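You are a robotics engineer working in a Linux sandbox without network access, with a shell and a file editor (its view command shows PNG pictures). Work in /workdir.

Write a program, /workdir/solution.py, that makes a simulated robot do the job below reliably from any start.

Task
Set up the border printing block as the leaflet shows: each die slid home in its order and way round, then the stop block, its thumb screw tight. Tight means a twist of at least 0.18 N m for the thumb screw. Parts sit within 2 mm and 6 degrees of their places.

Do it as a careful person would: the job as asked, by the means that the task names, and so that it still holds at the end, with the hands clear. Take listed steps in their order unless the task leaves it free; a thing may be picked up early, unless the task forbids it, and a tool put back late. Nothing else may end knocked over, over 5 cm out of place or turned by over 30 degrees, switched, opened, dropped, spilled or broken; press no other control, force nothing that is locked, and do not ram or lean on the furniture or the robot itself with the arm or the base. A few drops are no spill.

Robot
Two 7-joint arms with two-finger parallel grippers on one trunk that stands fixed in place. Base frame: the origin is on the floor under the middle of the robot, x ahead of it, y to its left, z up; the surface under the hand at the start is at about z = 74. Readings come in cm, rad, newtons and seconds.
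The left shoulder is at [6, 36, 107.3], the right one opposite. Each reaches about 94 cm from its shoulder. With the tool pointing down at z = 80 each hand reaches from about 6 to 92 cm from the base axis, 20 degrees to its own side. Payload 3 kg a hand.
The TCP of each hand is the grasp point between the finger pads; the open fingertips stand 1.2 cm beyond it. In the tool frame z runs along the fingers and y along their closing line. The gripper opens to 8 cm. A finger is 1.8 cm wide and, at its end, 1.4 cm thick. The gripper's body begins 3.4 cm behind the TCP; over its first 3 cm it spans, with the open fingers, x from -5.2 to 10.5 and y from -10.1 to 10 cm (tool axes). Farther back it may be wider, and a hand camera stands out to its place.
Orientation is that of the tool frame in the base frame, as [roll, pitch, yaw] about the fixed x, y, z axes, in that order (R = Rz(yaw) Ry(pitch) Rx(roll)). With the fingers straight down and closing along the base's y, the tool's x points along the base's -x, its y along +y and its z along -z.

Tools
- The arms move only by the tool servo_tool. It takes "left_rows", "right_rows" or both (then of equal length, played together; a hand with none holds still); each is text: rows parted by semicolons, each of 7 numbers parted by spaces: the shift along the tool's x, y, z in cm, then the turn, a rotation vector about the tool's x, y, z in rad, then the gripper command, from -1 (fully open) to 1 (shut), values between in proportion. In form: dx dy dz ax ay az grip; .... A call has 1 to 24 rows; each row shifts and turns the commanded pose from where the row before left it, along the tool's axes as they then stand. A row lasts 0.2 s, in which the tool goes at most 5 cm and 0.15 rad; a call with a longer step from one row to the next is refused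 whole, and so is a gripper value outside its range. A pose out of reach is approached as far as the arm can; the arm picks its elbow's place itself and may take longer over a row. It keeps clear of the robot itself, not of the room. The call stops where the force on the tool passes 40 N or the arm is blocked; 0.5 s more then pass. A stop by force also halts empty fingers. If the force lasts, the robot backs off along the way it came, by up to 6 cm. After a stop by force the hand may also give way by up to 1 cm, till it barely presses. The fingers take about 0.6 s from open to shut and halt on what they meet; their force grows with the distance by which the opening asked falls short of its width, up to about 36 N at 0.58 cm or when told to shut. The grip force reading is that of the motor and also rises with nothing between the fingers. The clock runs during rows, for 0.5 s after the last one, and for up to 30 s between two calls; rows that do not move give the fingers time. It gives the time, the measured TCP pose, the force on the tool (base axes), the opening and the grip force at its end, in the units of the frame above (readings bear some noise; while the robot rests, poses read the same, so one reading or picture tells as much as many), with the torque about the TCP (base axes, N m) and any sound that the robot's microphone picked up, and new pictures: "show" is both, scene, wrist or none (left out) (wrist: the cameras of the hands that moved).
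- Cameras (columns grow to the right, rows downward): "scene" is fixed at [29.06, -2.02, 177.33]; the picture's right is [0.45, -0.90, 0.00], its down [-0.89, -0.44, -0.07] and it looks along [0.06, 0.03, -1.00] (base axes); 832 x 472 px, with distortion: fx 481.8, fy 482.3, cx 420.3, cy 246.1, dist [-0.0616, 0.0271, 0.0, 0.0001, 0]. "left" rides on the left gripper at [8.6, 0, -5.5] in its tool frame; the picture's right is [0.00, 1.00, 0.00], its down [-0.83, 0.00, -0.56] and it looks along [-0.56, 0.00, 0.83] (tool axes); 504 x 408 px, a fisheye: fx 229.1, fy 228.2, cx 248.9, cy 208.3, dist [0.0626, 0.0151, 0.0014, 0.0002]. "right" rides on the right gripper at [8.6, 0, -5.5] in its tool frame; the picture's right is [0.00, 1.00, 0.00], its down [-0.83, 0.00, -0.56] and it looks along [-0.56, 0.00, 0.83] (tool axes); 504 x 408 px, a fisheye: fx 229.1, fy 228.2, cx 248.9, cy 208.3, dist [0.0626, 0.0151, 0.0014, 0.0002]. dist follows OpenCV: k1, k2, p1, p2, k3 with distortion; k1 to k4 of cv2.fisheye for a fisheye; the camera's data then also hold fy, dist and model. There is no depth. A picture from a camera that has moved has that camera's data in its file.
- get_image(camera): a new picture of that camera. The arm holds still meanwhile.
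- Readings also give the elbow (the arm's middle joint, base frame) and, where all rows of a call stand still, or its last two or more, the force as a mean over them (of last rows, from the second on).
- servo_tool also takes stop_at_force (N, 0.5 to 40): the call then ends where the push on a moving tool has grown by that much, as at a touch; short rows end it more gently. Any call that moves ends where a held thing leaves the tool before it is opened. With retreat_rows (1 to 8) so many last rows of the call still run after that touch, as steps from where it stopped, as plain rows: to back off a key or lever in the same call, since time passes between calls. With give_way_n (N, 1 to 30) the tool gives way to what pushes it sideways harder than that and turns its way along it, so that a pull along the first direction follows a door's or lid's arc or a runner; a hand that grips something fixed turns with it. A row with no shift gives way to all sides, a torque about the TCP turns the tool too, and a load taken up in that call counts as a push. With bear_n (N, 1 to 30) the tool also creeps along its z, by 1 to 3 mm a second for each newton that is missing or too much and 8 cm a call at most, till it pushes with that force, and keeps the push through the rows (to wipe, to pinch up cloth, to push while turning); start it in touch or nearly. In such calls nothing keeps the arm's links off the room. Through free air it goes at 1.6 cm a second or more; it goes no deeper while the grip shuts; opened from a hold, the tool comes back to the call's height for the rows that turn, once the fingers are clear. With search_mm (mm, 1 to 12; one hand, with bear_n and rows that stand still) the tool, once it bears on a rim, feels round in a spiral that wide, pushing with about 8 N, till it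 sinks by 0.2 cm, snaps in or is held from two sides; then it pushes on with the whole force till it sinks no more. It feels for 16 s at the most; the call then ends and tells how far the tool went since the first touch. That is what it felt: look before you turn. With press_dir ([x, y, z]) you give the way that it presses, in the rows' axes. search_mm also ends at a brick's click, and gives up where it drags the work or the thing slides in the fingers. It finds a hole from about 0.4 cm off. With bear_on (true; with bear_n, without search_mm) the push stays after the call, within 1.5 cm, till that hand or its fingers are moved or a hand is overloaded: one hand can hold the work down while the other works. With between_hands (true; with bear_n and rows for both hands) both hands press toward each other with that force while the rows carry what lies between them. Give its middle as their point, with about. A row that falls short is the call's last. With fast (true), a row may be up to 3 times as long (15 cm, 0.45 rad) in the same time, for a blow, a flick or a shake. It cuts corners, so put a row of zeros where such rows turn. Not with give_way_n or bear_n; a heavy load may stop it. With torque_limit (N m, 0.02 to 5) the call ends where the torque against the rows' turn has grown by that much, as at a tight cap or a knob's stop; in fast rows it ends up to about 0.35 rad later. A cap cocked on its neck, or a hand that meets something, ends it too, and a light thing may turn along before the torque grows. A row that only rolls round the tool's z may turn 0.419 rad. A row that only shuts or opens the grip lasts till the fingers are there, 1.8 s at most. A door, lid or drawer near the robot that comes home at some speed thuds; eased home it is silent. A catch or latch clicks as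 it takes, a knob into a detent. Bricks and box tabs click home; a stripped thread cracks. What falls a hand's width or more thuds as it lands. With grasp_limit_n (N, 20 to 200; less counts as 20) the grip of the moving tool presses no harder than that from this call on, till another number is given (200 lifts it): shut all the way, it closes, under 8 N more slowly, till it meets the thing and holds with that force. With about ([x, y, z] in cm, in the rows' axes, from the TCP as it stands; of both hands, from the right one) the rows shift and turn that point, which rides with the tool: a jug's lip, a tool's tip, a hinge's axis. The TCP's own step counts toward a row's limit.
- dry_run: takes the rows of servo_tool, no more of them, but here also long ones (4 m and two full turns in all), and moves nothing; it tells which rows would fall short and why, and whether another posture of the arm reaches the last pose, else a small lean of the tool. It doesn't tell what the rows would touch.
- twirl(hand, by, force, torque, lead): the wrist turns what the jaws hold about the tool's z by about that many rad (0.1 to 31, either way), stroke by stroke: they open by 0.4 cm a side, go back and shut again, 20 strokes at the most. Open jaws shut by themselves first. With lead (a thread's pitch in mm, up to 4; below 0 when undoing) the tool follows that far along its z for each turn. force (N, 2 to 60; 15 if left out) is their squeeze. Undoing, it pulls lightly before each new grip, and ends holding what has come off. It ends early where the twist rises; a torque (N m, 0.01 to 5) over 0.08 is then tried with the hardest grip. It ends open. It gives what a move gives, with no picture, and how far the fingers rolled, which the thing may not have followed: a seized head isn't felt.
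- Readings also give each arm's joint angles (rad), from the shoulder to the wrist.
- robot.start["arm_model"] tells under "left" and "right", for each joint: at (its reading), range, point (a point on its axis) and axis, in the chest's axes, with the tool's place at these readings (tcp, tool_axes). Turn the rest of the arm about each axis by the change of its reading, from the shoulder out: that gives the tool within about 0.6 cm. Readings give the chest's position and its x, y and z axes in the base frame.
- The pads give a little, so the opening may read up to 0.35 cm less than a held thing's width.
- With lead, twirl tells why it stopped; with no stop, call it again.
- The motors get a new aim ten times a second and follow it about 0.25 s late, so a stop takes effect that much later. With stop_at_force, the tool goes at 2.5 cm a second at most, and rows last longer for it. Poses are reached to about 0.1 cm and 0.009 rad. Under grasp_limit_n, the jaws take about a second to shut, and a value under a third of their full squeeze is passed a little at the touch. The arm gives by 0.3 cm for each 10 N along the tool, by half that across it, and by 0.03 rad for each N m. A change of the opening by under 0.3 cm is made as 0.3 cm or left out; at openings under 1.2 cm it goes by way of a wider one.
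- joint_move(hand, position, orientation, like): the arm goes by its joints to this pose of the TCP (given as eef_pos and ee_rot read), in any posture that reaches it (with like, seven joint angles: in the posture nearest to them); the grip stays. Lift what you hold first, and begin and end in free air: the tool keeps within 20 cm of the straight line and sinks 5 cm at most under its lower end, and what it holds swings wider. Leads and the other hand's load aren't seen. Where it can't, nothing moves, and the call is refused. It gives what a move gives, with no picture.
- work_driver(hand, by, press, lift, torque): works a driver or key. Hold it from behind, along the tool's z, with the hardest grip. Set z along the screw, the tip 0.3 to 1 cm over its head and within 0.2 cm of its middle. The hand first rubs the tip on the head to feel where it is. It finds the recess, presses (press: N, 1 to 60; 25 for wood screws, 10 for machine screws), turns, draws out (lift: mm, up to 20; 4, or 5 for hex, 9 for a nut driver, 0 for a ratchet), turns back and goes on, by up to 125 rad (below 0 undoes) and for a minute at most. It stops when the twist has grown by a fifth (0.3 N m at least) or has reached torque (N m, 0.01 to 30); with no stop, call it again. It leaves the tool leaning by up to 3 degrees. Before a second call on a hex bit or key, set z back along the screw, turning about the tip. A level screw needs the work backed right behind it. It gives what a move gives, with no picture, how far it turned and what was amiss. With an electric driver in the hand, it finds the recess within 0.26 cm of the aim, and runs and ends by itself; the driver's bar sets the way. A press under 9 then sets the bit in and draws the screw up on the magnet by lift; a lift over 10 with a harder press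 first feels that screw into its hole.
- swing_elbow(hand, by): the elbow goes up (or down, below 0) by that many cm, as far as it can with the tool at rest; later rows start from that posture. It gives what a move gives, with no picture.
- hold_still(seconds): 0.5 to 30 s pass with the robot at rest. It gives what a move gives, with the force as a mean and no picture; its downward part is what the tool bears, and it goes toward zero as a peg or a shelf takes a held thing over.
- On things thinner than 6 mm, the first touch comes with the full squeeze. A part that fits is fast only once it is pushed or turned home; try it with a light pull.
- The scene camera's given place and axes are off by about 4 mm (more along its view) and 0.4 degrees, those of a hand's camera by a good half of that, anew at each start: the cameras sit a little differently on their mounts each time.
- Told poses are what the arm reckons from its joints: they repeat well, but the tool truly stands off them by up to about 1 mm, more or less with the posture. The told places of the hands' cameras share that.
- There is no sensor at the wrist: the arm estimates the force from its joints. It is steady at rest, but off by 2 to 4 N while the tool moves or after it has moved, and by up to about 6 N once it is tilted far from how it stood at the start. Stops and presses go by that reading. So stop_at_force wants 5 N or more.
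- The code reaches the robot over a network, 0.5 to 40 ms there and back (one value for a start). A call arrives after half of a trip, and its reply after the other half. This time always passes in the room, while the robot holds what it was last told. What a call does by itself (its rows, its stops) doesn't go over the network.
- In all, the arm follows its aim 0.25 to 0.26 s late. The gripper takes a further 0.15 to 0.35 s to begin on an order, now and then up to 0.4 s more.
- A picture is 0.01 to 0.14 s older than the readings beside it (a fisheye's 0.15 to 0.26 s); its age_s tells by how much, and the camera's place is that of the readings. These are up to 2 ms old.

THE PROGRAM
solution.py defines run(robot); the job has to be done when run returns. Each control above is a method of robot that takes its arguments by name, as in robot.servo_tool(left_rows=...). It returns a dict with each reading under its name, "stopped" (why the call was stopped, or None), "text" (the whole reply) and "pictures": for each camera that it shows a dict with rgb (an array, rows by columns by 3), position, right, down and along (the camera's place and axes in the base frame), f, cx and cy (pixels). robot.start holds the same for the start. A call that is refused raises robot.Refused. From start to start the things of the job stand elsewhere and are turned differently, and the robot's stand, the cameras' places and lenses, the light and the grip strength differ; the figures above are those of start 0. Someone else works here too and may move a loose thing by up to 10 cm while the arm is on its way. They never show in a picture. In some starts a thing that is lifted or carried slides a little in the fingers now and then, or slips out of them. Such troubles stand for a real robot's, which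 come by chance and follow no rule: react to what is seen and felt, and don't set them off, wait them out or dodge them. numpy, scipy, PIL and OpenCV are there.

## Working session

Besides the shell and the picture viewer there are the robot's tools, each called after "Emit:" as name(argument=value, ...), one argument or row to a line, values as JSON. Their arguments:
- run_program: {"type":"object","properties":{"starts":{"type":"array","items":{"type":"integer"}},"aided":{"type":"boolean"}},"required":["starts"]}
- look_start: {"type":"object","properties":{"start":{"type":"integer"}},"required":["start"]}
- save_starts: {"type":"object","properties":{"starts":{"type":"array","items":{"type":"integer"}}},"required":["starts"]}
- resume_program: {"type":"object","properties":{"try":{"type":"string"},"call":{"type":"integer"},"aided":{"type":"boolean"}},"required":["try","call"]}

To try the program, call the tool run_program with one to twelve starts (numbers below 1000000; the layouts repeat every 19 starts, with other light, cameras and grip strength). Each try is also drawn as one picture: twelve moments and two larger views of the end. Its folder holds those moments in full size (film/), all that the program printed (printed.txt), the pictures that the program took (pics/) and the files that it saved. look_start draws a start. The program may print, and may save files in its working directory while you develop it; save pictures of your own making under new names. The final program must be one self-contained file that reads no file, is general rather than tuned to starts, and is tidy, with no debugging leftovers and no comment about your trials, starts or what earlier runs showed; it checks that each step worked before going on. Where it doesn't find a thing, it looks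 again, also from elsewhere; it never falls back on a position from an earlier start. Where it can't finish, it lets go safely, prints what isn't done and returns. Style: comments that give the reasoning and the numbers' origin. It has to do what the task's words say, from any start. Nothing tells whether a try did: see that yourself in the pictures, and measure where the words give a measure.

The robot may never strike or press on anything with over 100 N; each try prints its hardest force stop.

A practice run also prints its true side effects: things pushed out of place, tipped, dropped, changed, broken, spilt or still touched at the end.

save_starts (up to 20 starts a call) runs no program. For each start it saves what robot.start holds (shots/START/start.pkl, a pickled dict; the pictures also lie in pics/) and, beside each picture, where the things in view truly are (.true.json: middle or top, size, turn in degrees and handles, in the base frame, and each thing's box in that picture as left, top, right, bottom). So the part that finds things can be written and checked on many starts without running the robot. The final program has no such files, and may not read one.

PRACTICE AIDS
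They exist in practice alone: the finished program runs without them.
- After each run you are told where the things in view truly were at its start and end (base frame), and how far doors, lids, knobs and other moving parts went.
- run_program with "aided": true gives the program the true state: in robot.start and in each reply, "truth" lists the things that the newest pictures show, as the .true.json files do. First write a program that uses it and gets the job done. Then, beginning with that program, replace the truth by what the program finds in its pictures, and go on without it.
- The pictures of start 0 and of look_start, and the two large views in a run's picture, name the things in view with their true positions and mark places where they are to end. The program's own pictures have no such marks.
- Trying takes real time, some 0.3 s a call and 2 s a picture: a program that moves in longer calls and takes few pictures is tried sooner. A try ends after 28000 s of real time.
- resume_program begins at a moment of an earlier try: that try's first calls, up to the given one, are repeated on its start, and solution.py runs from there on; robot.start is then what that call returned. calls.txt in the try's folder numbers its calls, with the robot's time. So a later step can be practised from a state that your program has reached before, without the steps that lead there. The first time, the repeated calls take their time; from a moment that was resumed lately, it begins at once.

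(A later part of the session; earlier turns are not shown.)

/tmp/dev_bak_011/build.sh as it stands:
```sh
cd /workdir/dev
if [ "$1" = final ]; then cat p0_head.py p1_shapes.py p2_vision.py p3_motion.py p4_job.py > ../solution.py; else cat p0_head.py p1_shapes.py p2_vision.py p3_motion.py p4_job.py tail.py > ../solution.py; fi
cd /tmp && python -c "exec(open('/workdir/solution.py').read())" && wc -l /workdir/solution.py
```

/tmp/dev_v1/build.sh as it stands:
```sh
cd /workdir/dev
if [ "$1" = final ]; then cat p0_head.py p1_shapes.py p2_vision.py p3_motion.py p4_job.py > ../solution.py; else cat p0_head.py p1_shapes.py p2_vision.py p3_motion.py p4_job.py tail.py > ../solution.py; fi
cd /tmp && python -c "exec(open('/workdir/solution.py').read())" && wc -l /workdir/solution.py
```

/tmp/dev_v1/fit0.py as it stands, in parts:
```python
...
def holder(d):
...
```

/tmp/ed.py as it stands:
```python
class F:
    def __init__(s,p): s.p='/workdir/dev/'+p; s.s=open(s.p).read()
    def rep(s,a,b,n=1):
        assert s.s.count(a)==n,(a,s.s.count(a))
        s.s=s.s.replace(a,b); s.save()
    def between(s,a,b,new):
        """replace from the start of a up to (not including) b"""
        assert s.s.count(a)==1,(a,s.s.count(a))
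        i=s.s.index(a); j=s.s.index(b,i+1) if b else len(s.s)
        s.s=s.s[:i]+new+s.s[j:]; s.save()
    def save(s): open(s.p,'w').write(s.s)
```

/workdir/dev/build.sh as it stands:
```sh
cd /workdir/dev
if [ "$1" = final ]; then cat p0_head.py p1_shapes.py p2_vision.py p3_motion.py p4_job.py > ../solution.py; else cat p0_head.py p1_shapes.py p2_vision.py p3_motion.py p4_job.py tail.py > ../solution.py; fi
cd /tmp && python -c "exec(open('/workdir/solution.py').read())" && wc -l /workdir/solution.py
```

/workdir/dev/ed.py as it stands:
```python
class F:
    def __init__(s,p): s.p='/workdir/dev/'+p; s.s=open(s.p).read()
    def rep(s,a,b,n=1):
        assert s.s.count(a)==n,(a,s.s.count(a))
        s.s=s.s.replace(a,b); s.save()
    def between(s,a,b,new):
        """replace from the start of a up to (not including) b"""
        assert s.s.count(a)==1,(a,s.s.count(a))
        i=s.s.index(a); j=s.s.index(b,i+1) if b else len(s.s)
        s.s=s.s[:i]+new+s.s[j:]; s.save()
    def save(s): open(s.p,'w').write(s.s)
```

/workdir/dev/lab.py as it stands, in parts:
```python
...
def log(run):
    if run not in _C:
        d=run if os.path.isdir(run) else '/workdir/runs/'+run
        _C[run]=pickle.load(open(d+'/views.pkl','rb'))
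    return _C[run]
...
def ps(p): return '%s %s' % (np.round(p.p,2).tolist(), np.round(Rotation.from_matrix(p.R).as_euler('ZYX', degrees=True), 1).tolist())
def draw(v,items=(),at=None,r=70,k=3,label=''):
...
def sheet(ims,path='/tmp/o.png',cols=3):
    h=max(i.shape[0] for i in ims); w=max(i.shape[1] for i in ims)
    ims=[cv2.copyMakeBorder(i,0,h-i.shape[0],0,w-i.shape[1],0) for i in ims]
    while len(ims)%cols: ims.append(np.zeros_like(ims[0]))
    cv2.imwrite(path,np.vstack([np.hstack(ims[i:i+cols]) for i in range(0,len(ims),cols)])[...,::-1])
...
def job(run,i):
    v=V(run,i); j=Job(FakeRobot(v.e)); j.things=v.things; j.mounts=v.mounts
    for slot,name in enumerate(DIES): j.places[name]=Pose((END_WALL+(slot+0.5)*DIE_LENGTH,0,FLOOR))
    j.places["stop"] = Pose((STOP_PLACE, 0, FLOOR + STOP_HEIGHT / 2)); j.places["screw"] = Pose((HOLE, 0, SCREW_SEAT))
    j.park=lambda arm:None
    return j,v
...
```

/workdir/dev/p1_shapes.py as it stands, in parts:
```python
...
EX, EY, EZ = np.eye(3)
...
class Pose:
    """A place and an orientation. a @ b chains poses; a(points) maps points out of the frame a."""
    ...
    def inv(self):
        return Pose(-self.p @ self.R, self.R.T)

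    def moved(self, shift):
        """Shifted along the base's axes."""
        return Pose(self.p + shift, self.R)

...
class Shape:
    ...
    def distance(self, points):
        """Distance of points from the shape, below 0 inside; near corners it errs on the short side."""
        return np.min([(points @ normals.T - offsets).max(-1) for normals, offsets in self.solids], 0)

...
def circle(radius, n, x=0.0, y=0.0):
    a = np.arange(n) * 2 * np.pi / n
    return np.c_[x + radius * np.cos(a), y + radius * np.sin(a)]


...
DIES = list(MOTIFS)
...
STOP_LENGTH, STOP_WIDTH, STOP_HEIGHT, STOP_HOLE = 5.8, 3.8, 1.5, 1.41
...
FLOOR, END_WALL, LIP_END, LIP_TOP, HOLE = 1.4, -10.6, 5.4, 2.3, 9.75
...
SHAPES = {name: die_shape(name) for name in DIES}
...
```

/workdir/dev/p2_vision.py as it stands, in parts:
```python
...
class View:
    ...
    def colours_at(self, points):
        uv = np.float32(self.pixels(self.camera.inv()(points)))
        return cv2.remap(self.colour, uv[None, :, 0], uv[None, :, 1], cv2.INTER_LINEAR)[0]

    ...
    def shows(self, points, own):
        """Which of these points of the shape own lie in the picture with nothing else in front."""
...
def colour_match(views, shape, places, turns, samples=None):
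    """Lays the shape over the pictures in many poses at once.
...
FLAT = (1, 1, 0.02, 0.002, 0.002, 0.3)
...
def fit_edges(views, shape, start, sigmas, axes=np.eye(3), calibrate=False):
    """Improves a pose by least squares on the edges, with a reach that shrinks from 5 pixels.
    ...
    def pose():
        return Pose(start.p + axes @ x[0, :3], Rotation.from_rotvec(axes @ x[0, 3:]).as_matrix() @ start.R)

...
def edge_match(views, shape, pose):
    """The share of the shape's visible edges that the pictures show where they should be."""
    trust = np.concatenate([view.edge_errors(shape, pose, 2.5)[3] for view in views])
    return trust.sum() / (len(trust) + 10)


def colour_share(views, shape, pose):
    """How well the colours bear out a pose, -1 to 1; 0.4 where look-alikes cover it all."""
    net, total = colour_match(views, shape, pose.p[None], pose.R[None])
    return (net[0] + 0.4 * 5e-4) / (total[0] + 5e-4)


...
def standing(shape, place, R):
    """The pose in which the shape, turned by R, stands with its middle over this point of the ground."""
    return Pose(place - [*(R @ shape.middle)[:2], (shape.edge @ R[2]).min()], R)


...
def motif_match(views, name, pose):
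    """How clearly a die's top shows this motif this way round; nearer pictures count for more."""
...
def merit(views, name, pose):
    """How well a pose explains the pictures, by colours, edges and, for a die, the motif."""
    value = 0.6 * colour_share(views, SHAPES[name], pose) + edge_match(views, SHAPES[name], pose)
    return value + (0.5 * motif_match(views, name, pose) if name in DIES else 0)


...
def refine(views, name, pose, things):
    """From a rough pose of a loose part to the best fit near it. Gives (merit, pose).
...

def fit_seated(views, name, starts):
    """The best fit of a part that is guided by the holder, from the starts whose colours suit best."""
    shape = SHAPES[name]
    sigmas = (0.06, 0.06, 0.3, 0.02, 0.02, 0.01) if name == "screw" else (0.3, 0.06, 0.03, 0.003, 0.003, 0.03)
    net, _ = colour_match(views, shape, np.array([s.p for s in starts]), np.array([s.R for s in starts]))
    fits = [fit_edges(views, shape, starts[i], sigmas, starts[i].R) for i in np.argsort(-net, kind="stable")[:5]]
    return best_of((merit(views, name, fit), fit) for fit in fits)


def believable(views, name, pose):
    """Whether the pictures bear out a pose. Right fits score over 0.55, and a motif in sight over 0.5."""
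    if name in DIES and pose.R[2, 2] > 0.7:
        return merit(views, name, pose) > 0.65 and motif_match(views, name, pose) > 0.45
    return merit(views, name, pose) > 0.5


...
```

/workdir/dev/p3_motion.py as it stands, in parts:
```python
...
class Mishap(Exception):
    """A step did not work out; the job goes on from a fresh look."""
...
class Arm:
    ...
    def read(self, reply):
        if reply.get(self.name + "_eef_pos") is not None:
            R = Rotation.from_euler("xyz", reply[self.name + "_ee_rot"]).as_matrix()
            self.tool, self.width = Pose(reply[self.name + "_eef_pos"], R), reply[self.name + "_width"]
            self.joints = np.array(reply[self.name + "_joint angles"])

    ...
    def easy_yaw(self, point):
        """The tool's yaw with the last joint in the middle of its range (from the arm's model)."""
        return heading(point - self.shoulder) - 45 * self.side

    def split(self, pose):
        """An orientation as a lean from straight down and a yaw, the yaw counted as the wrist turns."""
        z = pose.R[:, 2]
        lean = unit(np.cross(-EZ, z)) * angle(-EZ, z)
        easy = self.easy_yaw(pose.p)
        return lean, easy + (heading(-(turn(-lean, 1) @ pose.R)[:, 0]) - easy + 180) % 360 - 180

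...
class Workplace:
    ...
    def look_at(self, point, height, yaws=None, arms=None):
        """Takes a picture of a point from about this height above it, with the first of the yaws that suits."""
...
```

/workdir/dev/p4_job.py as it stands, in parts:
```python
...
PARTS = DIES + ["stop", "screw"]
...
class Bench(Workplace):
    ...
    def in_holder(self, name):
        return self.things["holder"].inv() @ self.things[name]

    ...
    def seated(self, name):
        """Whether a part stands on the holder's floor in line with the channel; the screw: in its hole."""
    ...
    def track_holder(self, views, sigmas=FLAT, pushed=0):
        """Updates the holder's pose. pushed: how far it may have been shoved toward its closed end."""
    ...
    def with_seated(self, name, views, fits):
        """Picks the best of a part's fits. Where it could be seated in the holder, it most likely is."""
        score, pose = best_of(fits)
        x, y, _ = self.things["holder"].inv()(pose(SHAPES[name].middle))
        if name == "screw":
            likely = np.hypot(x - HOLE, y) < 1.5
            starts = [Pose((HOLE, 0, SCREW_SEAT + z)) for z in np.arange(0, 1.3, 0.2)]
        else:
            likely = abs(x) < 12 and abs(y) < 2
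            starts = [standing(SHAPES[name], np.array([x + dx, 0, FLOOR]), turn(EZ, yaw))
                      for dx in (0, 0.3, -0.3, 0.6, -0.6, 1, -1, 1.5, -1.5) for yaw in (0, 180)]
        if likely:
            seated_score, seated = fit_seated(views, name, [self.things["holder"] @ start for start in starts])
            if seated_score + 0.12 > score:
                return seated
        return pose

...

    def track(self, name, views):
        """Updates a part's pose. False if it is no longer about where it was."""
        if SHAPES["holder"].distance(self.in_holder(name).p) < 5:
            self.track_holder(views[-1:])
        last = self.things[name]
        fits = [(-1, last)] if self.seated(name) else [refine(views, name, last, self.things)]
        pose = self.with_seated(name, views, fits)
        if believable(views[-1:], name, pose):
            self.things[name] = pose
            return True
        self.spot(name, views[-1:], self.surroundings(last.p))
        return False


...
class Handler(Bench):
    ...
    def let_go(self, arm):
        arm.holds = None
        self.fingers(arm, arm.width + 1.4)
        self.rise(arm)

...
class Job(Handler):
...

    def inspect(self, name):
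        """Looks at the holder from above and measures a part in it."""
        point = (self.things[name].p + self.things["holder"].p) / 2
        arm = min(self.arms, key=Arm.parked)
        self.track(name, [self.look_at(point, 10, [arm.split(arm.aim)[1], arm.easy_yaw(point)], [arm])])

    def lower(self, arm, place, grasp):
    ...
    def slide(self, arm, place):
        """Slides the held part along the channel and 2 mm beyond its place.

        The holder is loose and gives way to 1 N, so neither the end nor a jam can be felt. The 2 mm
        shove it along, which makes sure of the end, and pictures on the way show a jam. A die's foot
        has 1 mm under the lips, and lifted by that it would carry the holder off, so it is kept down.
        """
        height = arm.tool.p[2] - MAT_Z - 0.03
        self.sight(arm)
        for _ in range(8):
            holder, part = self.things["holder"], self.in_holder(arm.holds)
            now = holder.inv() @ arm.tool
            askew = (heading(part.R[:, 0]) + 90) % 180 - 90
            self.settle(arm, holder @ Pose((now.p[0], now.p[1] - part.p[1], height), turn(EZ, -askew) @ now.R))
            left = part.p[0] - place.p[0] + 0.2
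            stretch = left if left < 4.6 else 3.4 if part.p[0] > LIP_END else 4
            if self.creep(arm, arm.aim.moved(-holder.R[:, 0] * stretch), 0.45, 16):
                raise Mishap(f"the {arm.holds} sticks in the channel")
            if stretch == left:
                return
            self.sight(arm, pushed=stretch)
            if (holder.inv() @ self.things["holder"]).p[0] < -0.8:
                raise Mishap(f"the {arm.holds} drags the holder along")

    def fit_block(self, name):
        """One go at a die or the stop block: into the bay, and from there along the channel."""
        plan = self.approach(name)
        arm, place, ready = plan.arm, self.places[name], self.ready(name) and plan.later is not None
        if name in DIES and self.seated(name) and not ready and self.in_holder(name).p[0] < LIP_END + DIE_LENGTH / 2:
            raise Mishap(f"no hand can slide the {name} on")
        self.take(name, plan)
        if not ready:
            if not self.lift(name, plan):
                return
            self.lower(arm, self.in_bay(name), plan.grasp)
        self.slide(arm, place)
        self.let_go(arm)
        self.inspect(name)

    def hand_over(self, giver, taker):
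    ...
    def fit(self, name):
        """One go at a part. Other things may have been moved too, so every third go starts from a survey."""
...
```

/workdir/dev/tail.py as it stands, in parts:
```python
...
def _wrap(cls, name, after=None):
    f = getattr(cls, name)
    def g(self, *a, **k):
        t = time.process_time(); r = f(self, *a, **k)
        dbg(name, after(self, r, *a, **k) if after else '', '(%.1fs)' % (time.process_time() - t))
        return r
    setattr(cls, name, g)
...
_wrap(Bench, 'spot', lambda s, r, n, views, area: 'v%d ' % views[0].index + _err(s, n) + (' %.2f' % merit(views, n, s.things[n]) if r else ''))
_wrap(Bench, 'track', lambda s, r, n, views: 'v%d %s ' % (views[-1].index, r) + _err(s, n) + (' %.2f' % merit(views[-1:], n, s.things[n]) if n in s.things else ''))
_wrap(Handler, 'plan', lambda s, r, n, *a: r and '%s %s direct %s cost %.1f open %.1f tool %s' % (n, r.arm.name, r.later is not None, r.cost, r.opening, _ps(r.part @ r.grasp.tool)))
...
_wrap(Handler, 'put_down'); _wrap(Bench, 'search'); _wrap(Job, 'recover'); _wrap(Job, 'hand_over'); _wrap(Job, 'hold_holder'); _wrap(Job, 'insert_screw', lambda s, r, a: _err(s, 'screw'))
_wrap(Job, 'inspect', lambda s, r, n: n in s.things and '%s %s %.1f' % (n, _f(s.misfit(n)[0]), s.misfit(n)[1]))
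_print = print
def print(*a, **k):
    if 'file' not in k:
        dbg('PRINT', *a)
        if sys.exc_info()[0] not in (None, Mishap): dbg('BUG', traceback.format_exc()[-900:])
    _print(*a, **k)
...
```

```bash
cd /workdir; cat > dev/t11.py <<'E'
"""holder tracking along its axis, from a start that is off"""
import sys,re,time
exec(open('/workdir/dev/lab.py').read())
for run in sys.argv[1:]:
    idx=[int(m.group(1)) for m in re.finditer(r'track_holder v(\d+)',open('/workdir/runs/%s/dev.txt'%run).read())]
    out=[];n=0;t0=time.time()
    for i in sorted(set(idx)):
        if i<15 or 'holder' not in log(run)[i]['truth']: continue
        j,v=job(run,i); t=v.e['truth']['holder']; h=j.things['holder']
        if v.e['holds']: 
            a=j.arms[v.hand=='right']; a.holds=v.e['holds']
        true=h.moved(h.R[:,0]*((np.array(t['centre'])-h.p)@h.R[:,0]))
        base=dict(j.things); n+=1
        for off in (0,1.5):
            j.things.update(base); j.things['holder']=true@Pose(off*EX)
            try: p=j.track_holder([v],pushed=2)
            except Mishap: out.append((i,off,'lost')); continue
            e=(p.p-t['centre'])@h.R[:,0]
            if abs(e)>0.2: out.append((i,off,round(e,2)))
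    print(run,n,out,'%.0fs'%(time.time()-t0),flush=True)
E
(python dev/t11.py 017_start49 017_start42 017_start45 > /tmp/1.txt 2>&1 & python dev/t11.py 017_start47 017_start48 017_start50 > /tmp/2.txt 2>&1; wait); cat /tmp/1.txt /tmp/2.txt
```

```text
017_start49 47 [(22, 1.5, np.float64(0.22)), (24, 1.5, np.float64(1.49)), (49, 1.5, np.float64(0.48))] 72s
017_start42 44 [(33, 1.5, np.float64(1.49)), (34, 1.5, np.float64(0.3)), (40, 1.5, np.float64(0.24))] 60s
017_start45 44 [(67, 0, np.float64(-1.89))] 65s
017_start47 45 [(36, 1.5, np.float64(1.58)), (37, 1.5, np.float64(1.45)), (59, 1.5, np.float64(1.51)), (60, 1.5, np.float64(1.54)), (61, 1.5, np.float64(1.52)), (81, 0, np.float64(-0.2)), (82, 0, np.float64(-0.3)), (82, 1.5, np.float64(-0.39))] 78s
017_start48 42 [(51, 1.5, np.float64(1.54)), (61, 1.5, np.float64(1.49)), (76, 0, np.float64(-0.3))] 63s
017_start50 42 [(50, 1.5, np.float64(-0.32)), (66, 0, np.float64(-2.33)), (77, 1.5, np.float64(-0.31))] 63s
```

```bash
cd /workdir; cat > /tmp/a.py <<'E'
exec(open('/workdir/dev/lab.py').read())
ims=[]
for run,i in (('017_start45',67),('017_start50',66),('017_start47',60),('017_start48',76),('017_start47',82),('017_start42',33)):
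    j,v=job(run,i); t=v.e['truth']['holder']; h=j.things['holder']
    true=h.moved(h.R[:,0]*((np.array(t['centre'])-h.p)@h.R[:,0]))
    true=fit_edges([v],SHAPES['holder'],true,FLAT)
    xs=np.arange(-2.4,2.5,0.4)
    print(run,i,v.e['by'],v.e['holds'])
    print('  c',' '.join('%.2f'%colour_share([v],SHAPES['holder'],true@Pose(x*EX)) for x in xs))
    print('  e',' '.join('%.2f'%edge_match([v],SHAPES['holder'],true@Pose(x*EX)) for x in xs))
    ims.append(draw(v,[('holder',true)],k=1))
sheet(ims)
E
python /tmp/a.py
```

```text
017_start45 67 check_grasp<g stop
  c 0.78 0.80 0.38 0.20 0.28 0.48 0.51 0.38 0.10 -0.16 -0.24 -0.21 -0.30
  e 0.24 0.23 0.21 0.23 0.28 0.25 0.30 0.20 0.18 0.18 0.16 0.16 0.16
017_start50 66 check_grasp<g stop
  c 0.79 0.40 0.34 0.39 0.48 0.58 0.67 0.38 0.18 0.02 -0.12 -0.11 -0.21
  e 0.18 0.18 0.19 0.19 0.17 0.19 0.24 0.16 0.15 0.13 0.13 0.13 0.12
017_start47 60 check_grasp<g sun
  c 0.68 0.77 0.75 0.73 0.74 0.76 0.82 0.79 0.76 0.75 0.73 0.76 0.72
  e 0.15 0.16 0.18 0.19 0.21 0.22 0.27 0.20 0.17 0.17 0.18 0.16 0.16
017_start48 76 check_grasp<g screw
  c 0.83 0.84 0.84 0.86 0.87 0.86 0.81 0.55 0.45 0.23 0.08 -0.04 -0.08
  e 0.23 0.22 0.23 0.22 0.26 0.26 0.27 0.19 0.17 0.16 0.15 0.13 0.12
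017_start47 82 check_grasp<g screw
  c 0.84 0.84 0.85 0.84 0.73 0.82 0.80 0.57 0.43 0.24 0.06 -0.02 -0.05
  e 0.20 0.21 0.21 0.20 0.25 0.28 0.29 0.22 0.19 0.17 0.17 0.15 0.14
017_start42 33 check_grasp<g fish
  c 0.70 0.77 0.76 0.74 0.70 0.70 0.77 0.75 0.74 0.70 0.71 0.72 0.66
  e 0.33 0.33 0.33 0.33 0.34 0.35 0.40 0.31 0.28 0.28 0.25 0.25 0.24
```

View /tmp/o.png

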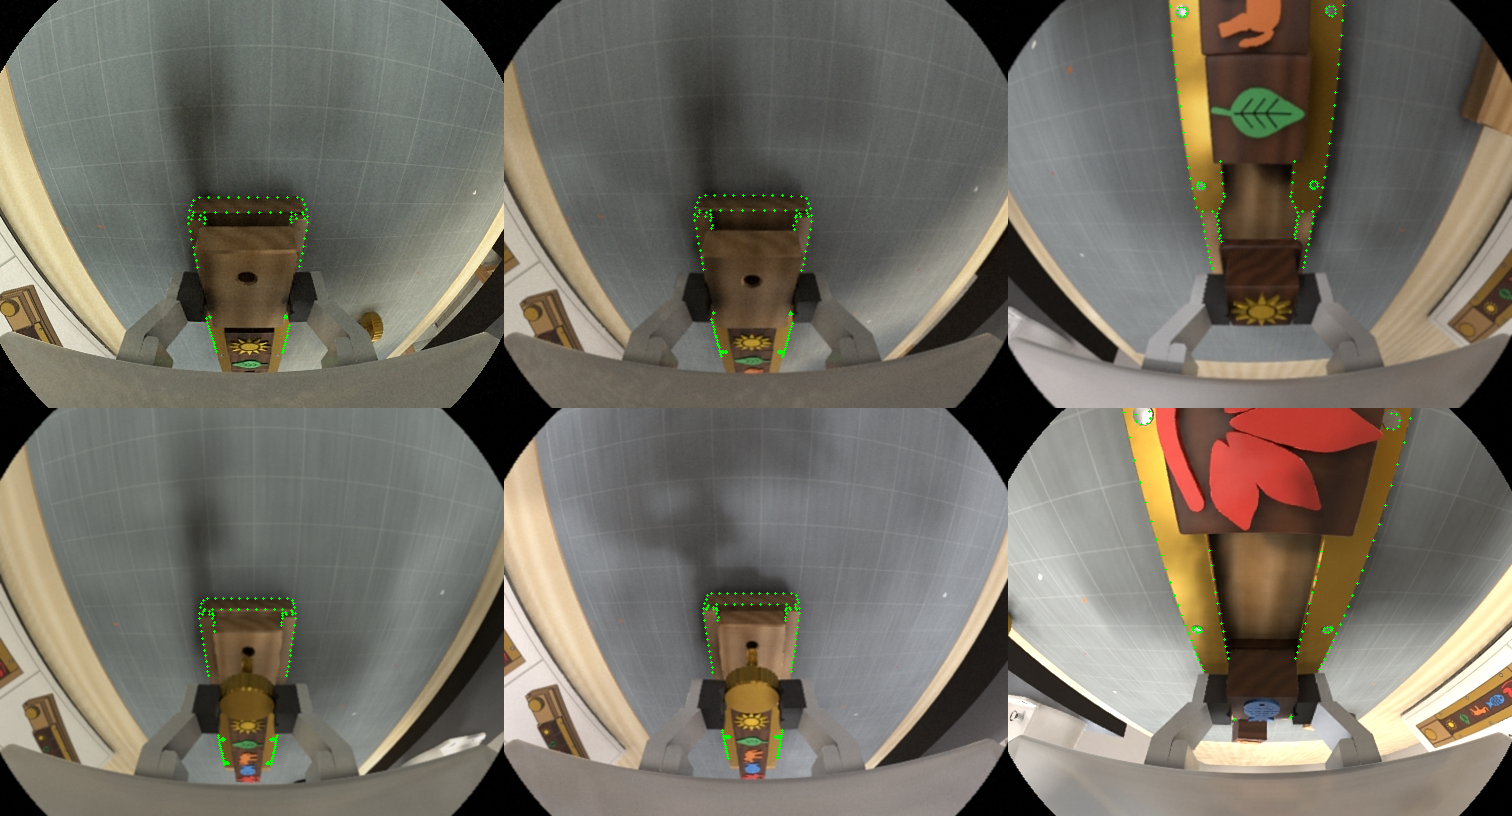

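```bash
cd /workdir; python - <<'E'
exec(open('/workdir/dev/ed.py').read())
f=F('p4_job.py')
f.rep('''    def inspect(self, name):
        """Looks at the holder from above and measures a part in it."""
        point = (self.things[name].p + self.things["holder"].p) / 2
        arm = min(self.arms, key=Arm.parked)
        self.track(name, [self.look_at(point, 10, [arm.split(arm.aim)[1], arm.easy_yaw(point)], [arm])])
''','''    def inspect(self, name, pushed=0):
        """Looks at the holder from above and measures a part in it."""
        point = (self.things[name].p + self.things["holder"].p) / 2
        arm = min(self.arms, key=Arm.parked)
        views = [self.look_at(point, 10, [arm.split(arm.aim)[1], arm.easy_yaw(point)], [arm])]
        self.track(name, views, pushed)
''')
f.rep('''    def track(self, name, views):
        """Updates a part's pose. False if it is no longer about where it was."""
        if SHAPES["holder"].distance(self.in_holder(name).p) < 5:
            self.track_holder(views[-1:])
        last = self.things[name]
''','''    def track(self, name, views, pushed=0):
        """Updates a part's pose. False if it is no longer about where it was."""
        last = self.things[name]
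        if SHAPES["holder"].distance(self.in_holder(name).p) < 5:
            self.track_holder(views[-1:], pushed=pushed)
        if not pushed:      # else it was the part that pushed, so it has not ridden along with the holder
            last = self.things[name]
''')
f.rep('''        fits = [(-1, last)] if self.seated(name) else [refine(views, name, last, self.things)]''','''        fits = [(-1, last)] if self.seated(name) else [refine(views, name, last, self.things)]''')
f.rep('''            if stretch == left:
                return
''','''            if stretch == left:
                return stretch
''')
f.rep('''        self.slide(arm, place)
        self.let_go(arm)
        self.inspect(name)
''','''        pushed = self.slide(arm, place)
        self.let_go(arm)
        self.inspect(name, pushed)
''')
f.rep('''                raise Mishap(f"the {arm.holds} drags the holder along")
''','''                break
        raise Mishap(f"the {arm.holds} drags the holder along")
''')
f.rep('''        """Slides the held part along the channel and 2 mm beyond its place.
''','''        """Slides the held part along the channel and 2 mm beyond its place. Gives the last stretch.
''')
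f=F('tail.py')
f.rep("lambda s, r, n, views: 'v%d %s '","lambda s, r, n, views, *a: 'v%d %s '")
f.rep("_wrap(Job, 'inspect', lambda s, r, n:","_wrap(Job, 'inspect', lambda s, r, n, *a:")
E
cat > dev/t11.py <<'E'
"""inspection with the holder shoved along its axis"""
import sys,re,time
exec(open('/workdir/dev/lab.py').read())
for run in sys.argv[1:]:
    txt=open('/workdir/runs/%s/dev.txt'%run).read()
    out=[];n=0;t0=time.time()
    for m in re.finditer(r'track v(\d+) \w+ (\w+).*\n.*inspect',txt):
        i,name=int(m.group(1)),m.group(2)
        if name=='screw' or 'holder' not in log(run)[i]['truth']: continue
        j,v=job(run,i); t=v.e['truth']['holder']; h=j.things['holder']
        true=h.moved(h.R[:,0]*((np.array(t['centre'])-h.p)@h.R[:,0]))
        base=dict(j.things); n+=1
        for off in ((0,0.5) if name=='stop' else (0,1.5,3.3)):
            j.things.update(base)
            for k in PARTS:
                if k!=name and j.seated(k): j.things[k]=j.things[k].moved(true.p+off*h.R[:,0]-h.p)
            j.things['holder']=true@Pose(off*EX)
            try: ok=j.track(name,[v],0.55 if name=='stop' else 4.5)
            except Mishap: out.append((i,off,'lost')); continue
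            e=(j.things['holder'].p-t['centre'])@h.R[:,0]; e2=np.linalg.norm((j.things[name].p-v.e['truth'][name]['centre'])[:2])
            if abs(e)>0.15 or e2>0.2 or not ok: out.append((i,name,off,float(round(e,2)),float(round(e2,2)),ok))
    print(run,n,out,'%.0fs'%(time.time()-t0),flush=True)
E
(python dev/t11.py 017_start49 017_start42 017_start45 014_start3 014_start5 > /tmp/1.txt 2>&1 & python dev/t11.py 017_start47 017_start48 017_start50 014_start39 014_start44 > /tmp/2.txt 2>&1; wait); cat /tmp/1.txt /tmp/2.txt
```

```text
017_start49 6 [(47, 'elephant', 3.3, 0.03, 0.32, True)] 16s
017_start42 6 [(68, 'stop', 0, 0.06, 0.56, True), (68, 'stop', 0.5, 0.06, 0.56, True)] 17s
017_start45 6 [] 19s
Traceback (most recent call last):
  File "/workdir/dev/t11.py", line 20, in <module>
    e=(j.things['holder'].p-t['centre'])@h.R[:,0]; e2=np.linalg.norm((j.things[name].p-v.e['truth'][name]['centre'])[:2])
                                                                      ~~~~~~~~^^^^^^
KeyError: 'elephant'
017_start47 6 [] 16s
017_start48 6 [(44, 'elephant', 0, 0.05, 0.95, False), (44, 'elephant', 1.5, 0.05, 0.95, False), (44, 'elephant', 3.3, 0.05, 0.95, False)] 20s
017_start50 6 [] 20s
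014_start39 7 [] 27s
014_start44 7 [] 21s
```

```bash
cd /workdir; grep -E "track v(68) " runs/017_start42/dev.txt | cut -c1-150;  grep -E "track v(44) " runs/017_start48/dev.txt | cut -c1-150; cat > /tmp/a.py <<'E'
exec(open('/workdir/dev/lab.py').read())
ims=[]
for run,i,name,pu in (('017_start42',68,'stop',0.55),('017_start48',44,'elephant',4.5),('017_start49',47,'elephant',4.5)):
  for pushed in (0,pu):
    j,v=job(run,i); print(ps(j.things[name]), v.e['truth'][name]['centre'])
    ok=j.track(name,[v],pushed); print(run,pushed,ok,ps(j.things[name]),ps(j.things['holder']),merit([v],name,j.things[name]))
  ims.append(draw(v,[('holder',j.things['holder']),(name,j.things[name])],at=j.things[name].p,r=80,k=3))
sheet(ims)
E
python /tmp/a.py
```

```text
[315 560] track v68 True stop [49.0, -11.55, 76.89] [-91.2, 0.2, 0.0] ERR [-0.0, -0.05, 0.01] yaw -91.0 tilt 0 0.66 (0.6s)
[187 363] track v44 True elephant [44.7, 9.45, 76.21] [-91.0, 0.0, -0.0] ERR [0.0, -0.15, 0.01] yaw -91.0 tilt 0 0.88 (0.8s)
[49.01, -11.64, 77.04] [-90.9, -0.3, 0.0] [49.0, -11.5, 76.9]
017_start42 0 True [49.0, -11.55, 76.89] [-91.2, 0.2, 0.0] [49.16, -3.26, 74.8] [-90.9, 0.1, 0.0] 0.6612638733715619
[49.01, -11.64, 77.04] [-90.9, -0.3, 0.0] [49.0, -11.5, 76.9]
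017_start42 0.55 True [49.0, -11.53, 76.89] [-91.3, 0.2, 0.0] [49.16, -3.26, 74.8] [-90.9, 0.1, 0.0] 0.6579529896404154
[44.74, 9.46, 76.31] [-91.1, -1.7, 0.3] [44.7, 9.6, 77.6]
017_start48 0 True [44.7, 9.45, 76.21] [-91.0, 0.0, -0.0] [44.65, 6.94, 74.81] [-91.0, 0.0, -0.0] 0.8829265321654596
[44.74, 9.46, 76.31] [-91.1, -1.7, 0.3] [44.7, 9.6, 77.6]
017_start48 4.5 False [44.29, 8.73, 76.64] [-92.2, -9.4, -8.6] [44.65, 6.94, 74.81] [-91.0, 0.0, -0.0] 0.8304084499131672
[64.47, -9.23, 76.41] [-88.8, -1.0, 0.1] [64.5, -9.1, 77.6]
017_start49 0 True [64.45, -9.14, 76.22] [-89.4, 0.0, -0.0] [64.47, -11.8, 74.81] [-89.0, 0.0, -0.0] 0.9798809360385836
[64.47, -9.23, 76.41] [-88.8, -1.0, 0.1] [64.5, -9.1, 77.6]
017_start49 4.5 True [64.45, -9.13, 76.22] [-89.4, 0.0, -0.0] [64.47, -11.8, 74.81] [-89.0, 0.0, -0.0] 0.9858430495462993
```

View /tmp/o.png

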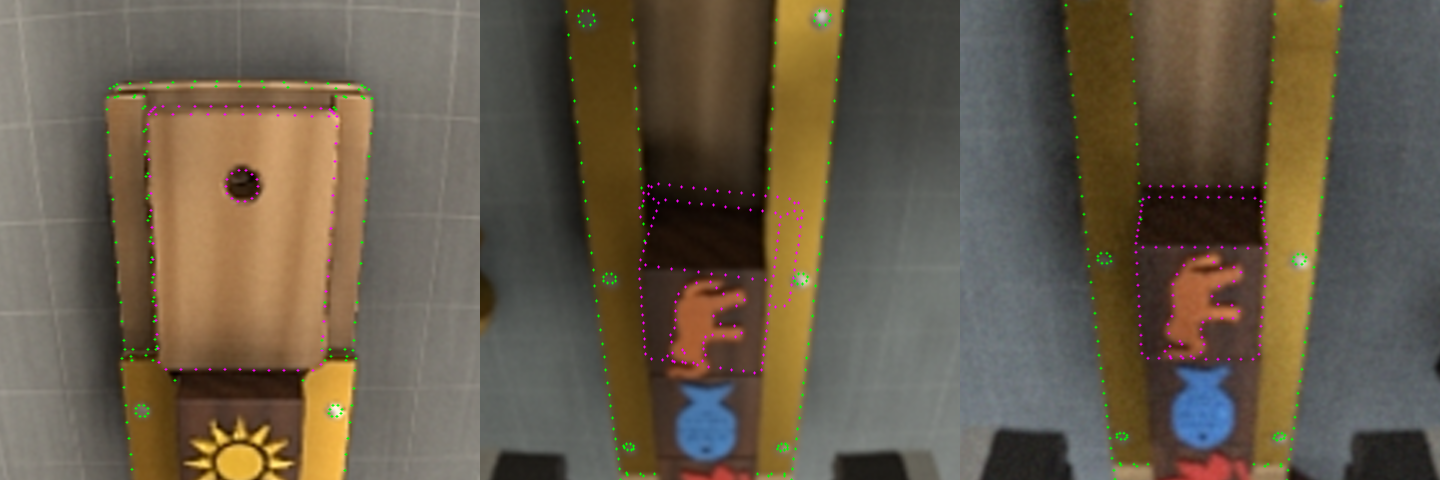

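```bash
cd /workdir; cat > /tmp/a.py <<'E'
exec(open('/workdir/dev/lab.py').read())
for run,i,name in (('017_start42',68,'stop'),('017_start48',44,'elephant'),('017_start49',47,'elephant'),('017_start45',69,'stop')):
    j,v=job(run,i); j.track_holder([v]); H=j.things['holder']; shape=SHAPES[name]
    x0=H.inv()(np.array(v.e['truth'][name]['centre'],float))[0]
    print(run,name,v.e['by'])
    for dx in np.arange(-1,1.01,0.15):
        s=H@standing(shape,np.array([x0+dx,0,FLOOR]),np.eye(3))
        net=colour_match([v],shape,s.p[None],s.R[None])[0][0]
        f=fit_edges([v],shape,s,(0.3,0.06,0.03,0.003,0.003,0.03),s.R)
        print('  %+.2f net %.4f -> %+.2f c %.2f e %.2f m %.2f  merit %.2f'%(dx,net,H.inv()(f.p)[0]-x0,colour_share([v],shape,f),edge_match([v],shape,f),motif_match([v],name,f) if name in DIES else 0,merit([v],name,f)))
E
python /tmp/a.py | head -48
```

```text
017_start42 stop look_at<inspect
  -1.00 net 0.0000 -> -0.93 c 0.40 e 0.20 m 0.00  merit 0.44
  -0.85 net 0.0000 -> -0.65 c 0.40 e 0.21 m 0.00  merit 0.45
  -0.70 net 0.0000 -> -0.54 c 0.40 e 0.23 m 0.00  merit 0.47
  -0.55 net 0.0000 -> -0.53 c 0.40 e 0.23 m 0.00  merit 0.47
  -0.40 net 0.0000 -> -0.08 c 0.40 e 0.32 m 0.00  merit 0.56
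  -0.25 net 0.0000 -> +0.03 c 0.40 e 0.41 m 0.00  merit 0.65
  -0.10 net 0.0000 -> +0.04 c 0.40 e 0.42 m 0.00  merit 0.66
  +0.05 net 0.0000 -> +0.05 c 0.40 e 0.42 m 0.00  merit 0.66
  +0.20 net 0.0000 -> +0.11 c 0.40 e 0.42 m 0.00  merit 0.66
  +0.35 net 0.0000 -> +0.55 c 0.40 e 0.41 m 0.00  merit 0.65
  +0.50 net 0.0000 -> +0.56 c 0.40 e 0.42 m 0.00  merit 0.66
  +0.65 net -0.0005 -> +0.57 c 0.40 e 0.40 m 0.00  merit 0.64
  +0.80 net -0.0017 -> +0.64 c -0.17 e 0.32 m 0.00  merit 0.22
  +0.95 net -0.0078 -> +0.67 c -0.34 e 0.32 m 0.00  merit 0.12
017_start48 elephant look_at<inspect
  -1.00 net 0.0054 -> -1.03 c 0.26 e 0.15 m 0.24  merit 0.43
  -0.85 net 0.0060 -> -0.64 c 0.29 e 0.17 m 0.32  merit 0.51
  -0.70 net 0.0067 -> -0.45 c 0.37 e 0.21 m 0.45  merit 0.65
  -0.55 net 0.0072 -> -0.42 c 0.38 e 0.21 m 0.48  merit 0.68
  -0.40 net 0.0106 -> -0.35 c 0.39 e 0.21 m 0.54  merit 0.72
  -0.25 net 0.0113 -> -0.02 c 0.49 e 0.33 m 0.76  merit 1.01
  -0.10 net 0.0163 -> -0.01 c 0.49 e 0.33 m 0.76  merit 1.01
  +0.05 net 0.0164 -> -0.00 c 0.50 e 0.33 m 0.76  merit 1.01
  +0.20 net 0.0199 -> +0.01 c 0.49 e 0.32 m 0.76  merit 0.99
  +0.35 net 0.0184 -> +0.05 c 0.49 e 0.29 m 0.74  merit 0.95
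  +0.50 net 0.0212 -> +0.34 c 0.47 e 0.21 m 0.53  merit 0.76
  +0.65 net 0.0239 -> +0.42 c 0.48 e 0.19 m 0.46  merit 0.70
  +0.80 net 0.0252 -> +0.83 c 0.49 e 0.15 m 0.33  merit 0.60
  +0.95 net 0.0266 -> +0.94 c 0.50 e 0.15 m 0.30  merit 0.59
017_start49 elephant look_at<inspect
  -1.00 net 0.0055 -> -1.04 c 0.29 e 0.15 m 0.22  merit 0.43
  -0.85 net 0.0059 -> -0.70 c 0.31 e 0.15 m 0.27  merit 0.47
  -0.70 net 0.0065 -> -0.49 c 0.35 e 0.18 m 0.35  merit 0.57
  -0.55 net 0.0091 -> -0.40 c 0.37 e 0.20 m 0.42  merit 0.64
  -0.40 net 0.0101 -> -0.36 c 0.39 e 0.20 m 0.46  merit 0.67
  -0.25 net 0.0147 -> +0.01 c 0.53 e 0.31 m 0.73  merit 1.00
  -0.10 net 0.0162 -> +0.02 c 0.53 e 0.32 m 0.73  merit 1.00
  +0.05 net 0.0189 -> +0.03 c 0.52 e 0.31 m 0.73  merit 0.99
  +0.20 net 0.0200 -> +0.04 c 0.51 e 0.31 m 0.73  merit 0.98
  +0.35 net 0.0200 -> +0.12 c 0.49 e 0.24 m 0.70  merit 0.88
  +0.50 net 0.0196 -> +0.34 c 0.48 e 0.21 m 0.53  merit 0.77
  +0.65 net 0.0211 -> +0.49 c 0.44 e 0.18 m 0.43  merit 0.66
  +0.80 net 0.0208 -> +0.81 c 0.39 e 0.15 m 0.34  merit 0.56
  +0.95 net 0.0207 -> +0.94 c 0.37 e 0.15 m 0.32  merit 0.53
017_start45 stop look_at<inspect
  -1.00 net 0.0000 -> -1.04 c 0.40 e 0.22 m 0.00  merit 0.46
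  -0.85 net 0.0000 -> -0.77 c 0.40 e 0.22 m 0.00  merit 0.46
```

```bash
cd /workdir; python - <<'E'
exec(open('/workdir/dev/ed.py').read())
f=F('p2_vision.py')
f.between('def fit_seated(','def believable(','''def hole_contrast(views, pose):
    """How much darker than the wood around it the stop block's hole shows, 0 to 1."""
    points = pose([(x, y, STOP_HEIGHT / 2) for radius in (0.15, 0.6) for x, y in circle(radius, 8, STOP_HOLE)])
    lightness = [view.colours_at(points)[:, 0] for view in views if view.shows(points, SHAPES["stop"]).all()]
    return np.clip(max((light[8:].mean() - light[:8].mean() for light in lightness), default=0), 0, 1)


def fit_seated(views, name, starts):
    """The best fit, as (merit, pose), of a part that is guided by the holder.

    The stop block is of the holder's own wood and its edges run along the holder's, so its hole decides.
    """
    sigmas = (0.06, 0.06, 0.3, 0.02, 0.02, 0.01) if name == "screw" else (0.3, 0.06, 0.03, 0.003, 0.003, 0.03)
    poses = [fit_edges(views, SHAPES[name], start, sigmas, start.R) for start in starts]
    fits = [(merit(views, name, pose), pose) for pose in poses]
    return max(fits, key=lambda fit: fit[0] + (0.2 * hole_contrast(views, fit[1]) if name == "stop" else 0))


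''')
f=F('p4_job.py')
f.rep("for dx in (0, 0.3, -0.3, 0.6, -0.6, 1, -1, 1.5, -1.5) for yaw in (0, 180)]","for dx in np.arange(-1.6, 1.7, 0.4) for yaw in (0, 180)]")
E
sed -n '/^def hole_contrast/,/^def believable/p' dev/p2_vision.py | tail -5
(python dev/t11.py 017_start49 017_start42 017_start45 014_start5 014_start21 > /tmp/1.txt 2>&1 & python dev/t11.py 017_start47 017_start48 017_start50 014_start39 014_start44 014_start3 > /tmp/2.txt 2>&1; wait); cat /tmp/1.txt /tmp/2.txt
```

```text
    fits = [(merit(views, name, pose), pose) for pose in poses]
    return max(fits, key=lambda fit: fit[0] + (0.2 * hole_contrast(views, fit[1]) if name == "stop" else 0))


def believable(views, name, pose):
017_start49 6 [] 24s
017_start42 6 [] 25s
017_start45 6 [] 25s
014_start5 6 [] 22s
014_start21 6 [] 22s
017_start47 6 [] 24s
017_start48 6 [] 25s
017_start50 6 [] 25s
014_start39 7 [] 26s
014_start44 7 [] 24s
014_start3 7 [] 26s
```

```bash
cd /workdir; sh dev/build.sh; cat > dev/sum.sh <<'E'
cd /workdir/runs
for d in $(ls -d ${1}_start*); do echo "== $d"; grep -E "STOPPED|BUG|Trouble|Not in|joint_move|SOUND|search|put_down" $d/dev.txt | grep -vE "changed by as much|twist at the wrist" | cut -c1-170; grep -E "\] twirl" $d/dev.txt | awk '{printf "%s ", $4} END {print ""}'; grep check_all $d/dev.txt | tail -1 | python3 -c "
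import sys,re
for l in sys.stdin: print('check', [float(x) for x in re.findall(r'\[(-?[\d.]+),',l)])"; done
E
```

```text
1990 /workdir/solution.py
```

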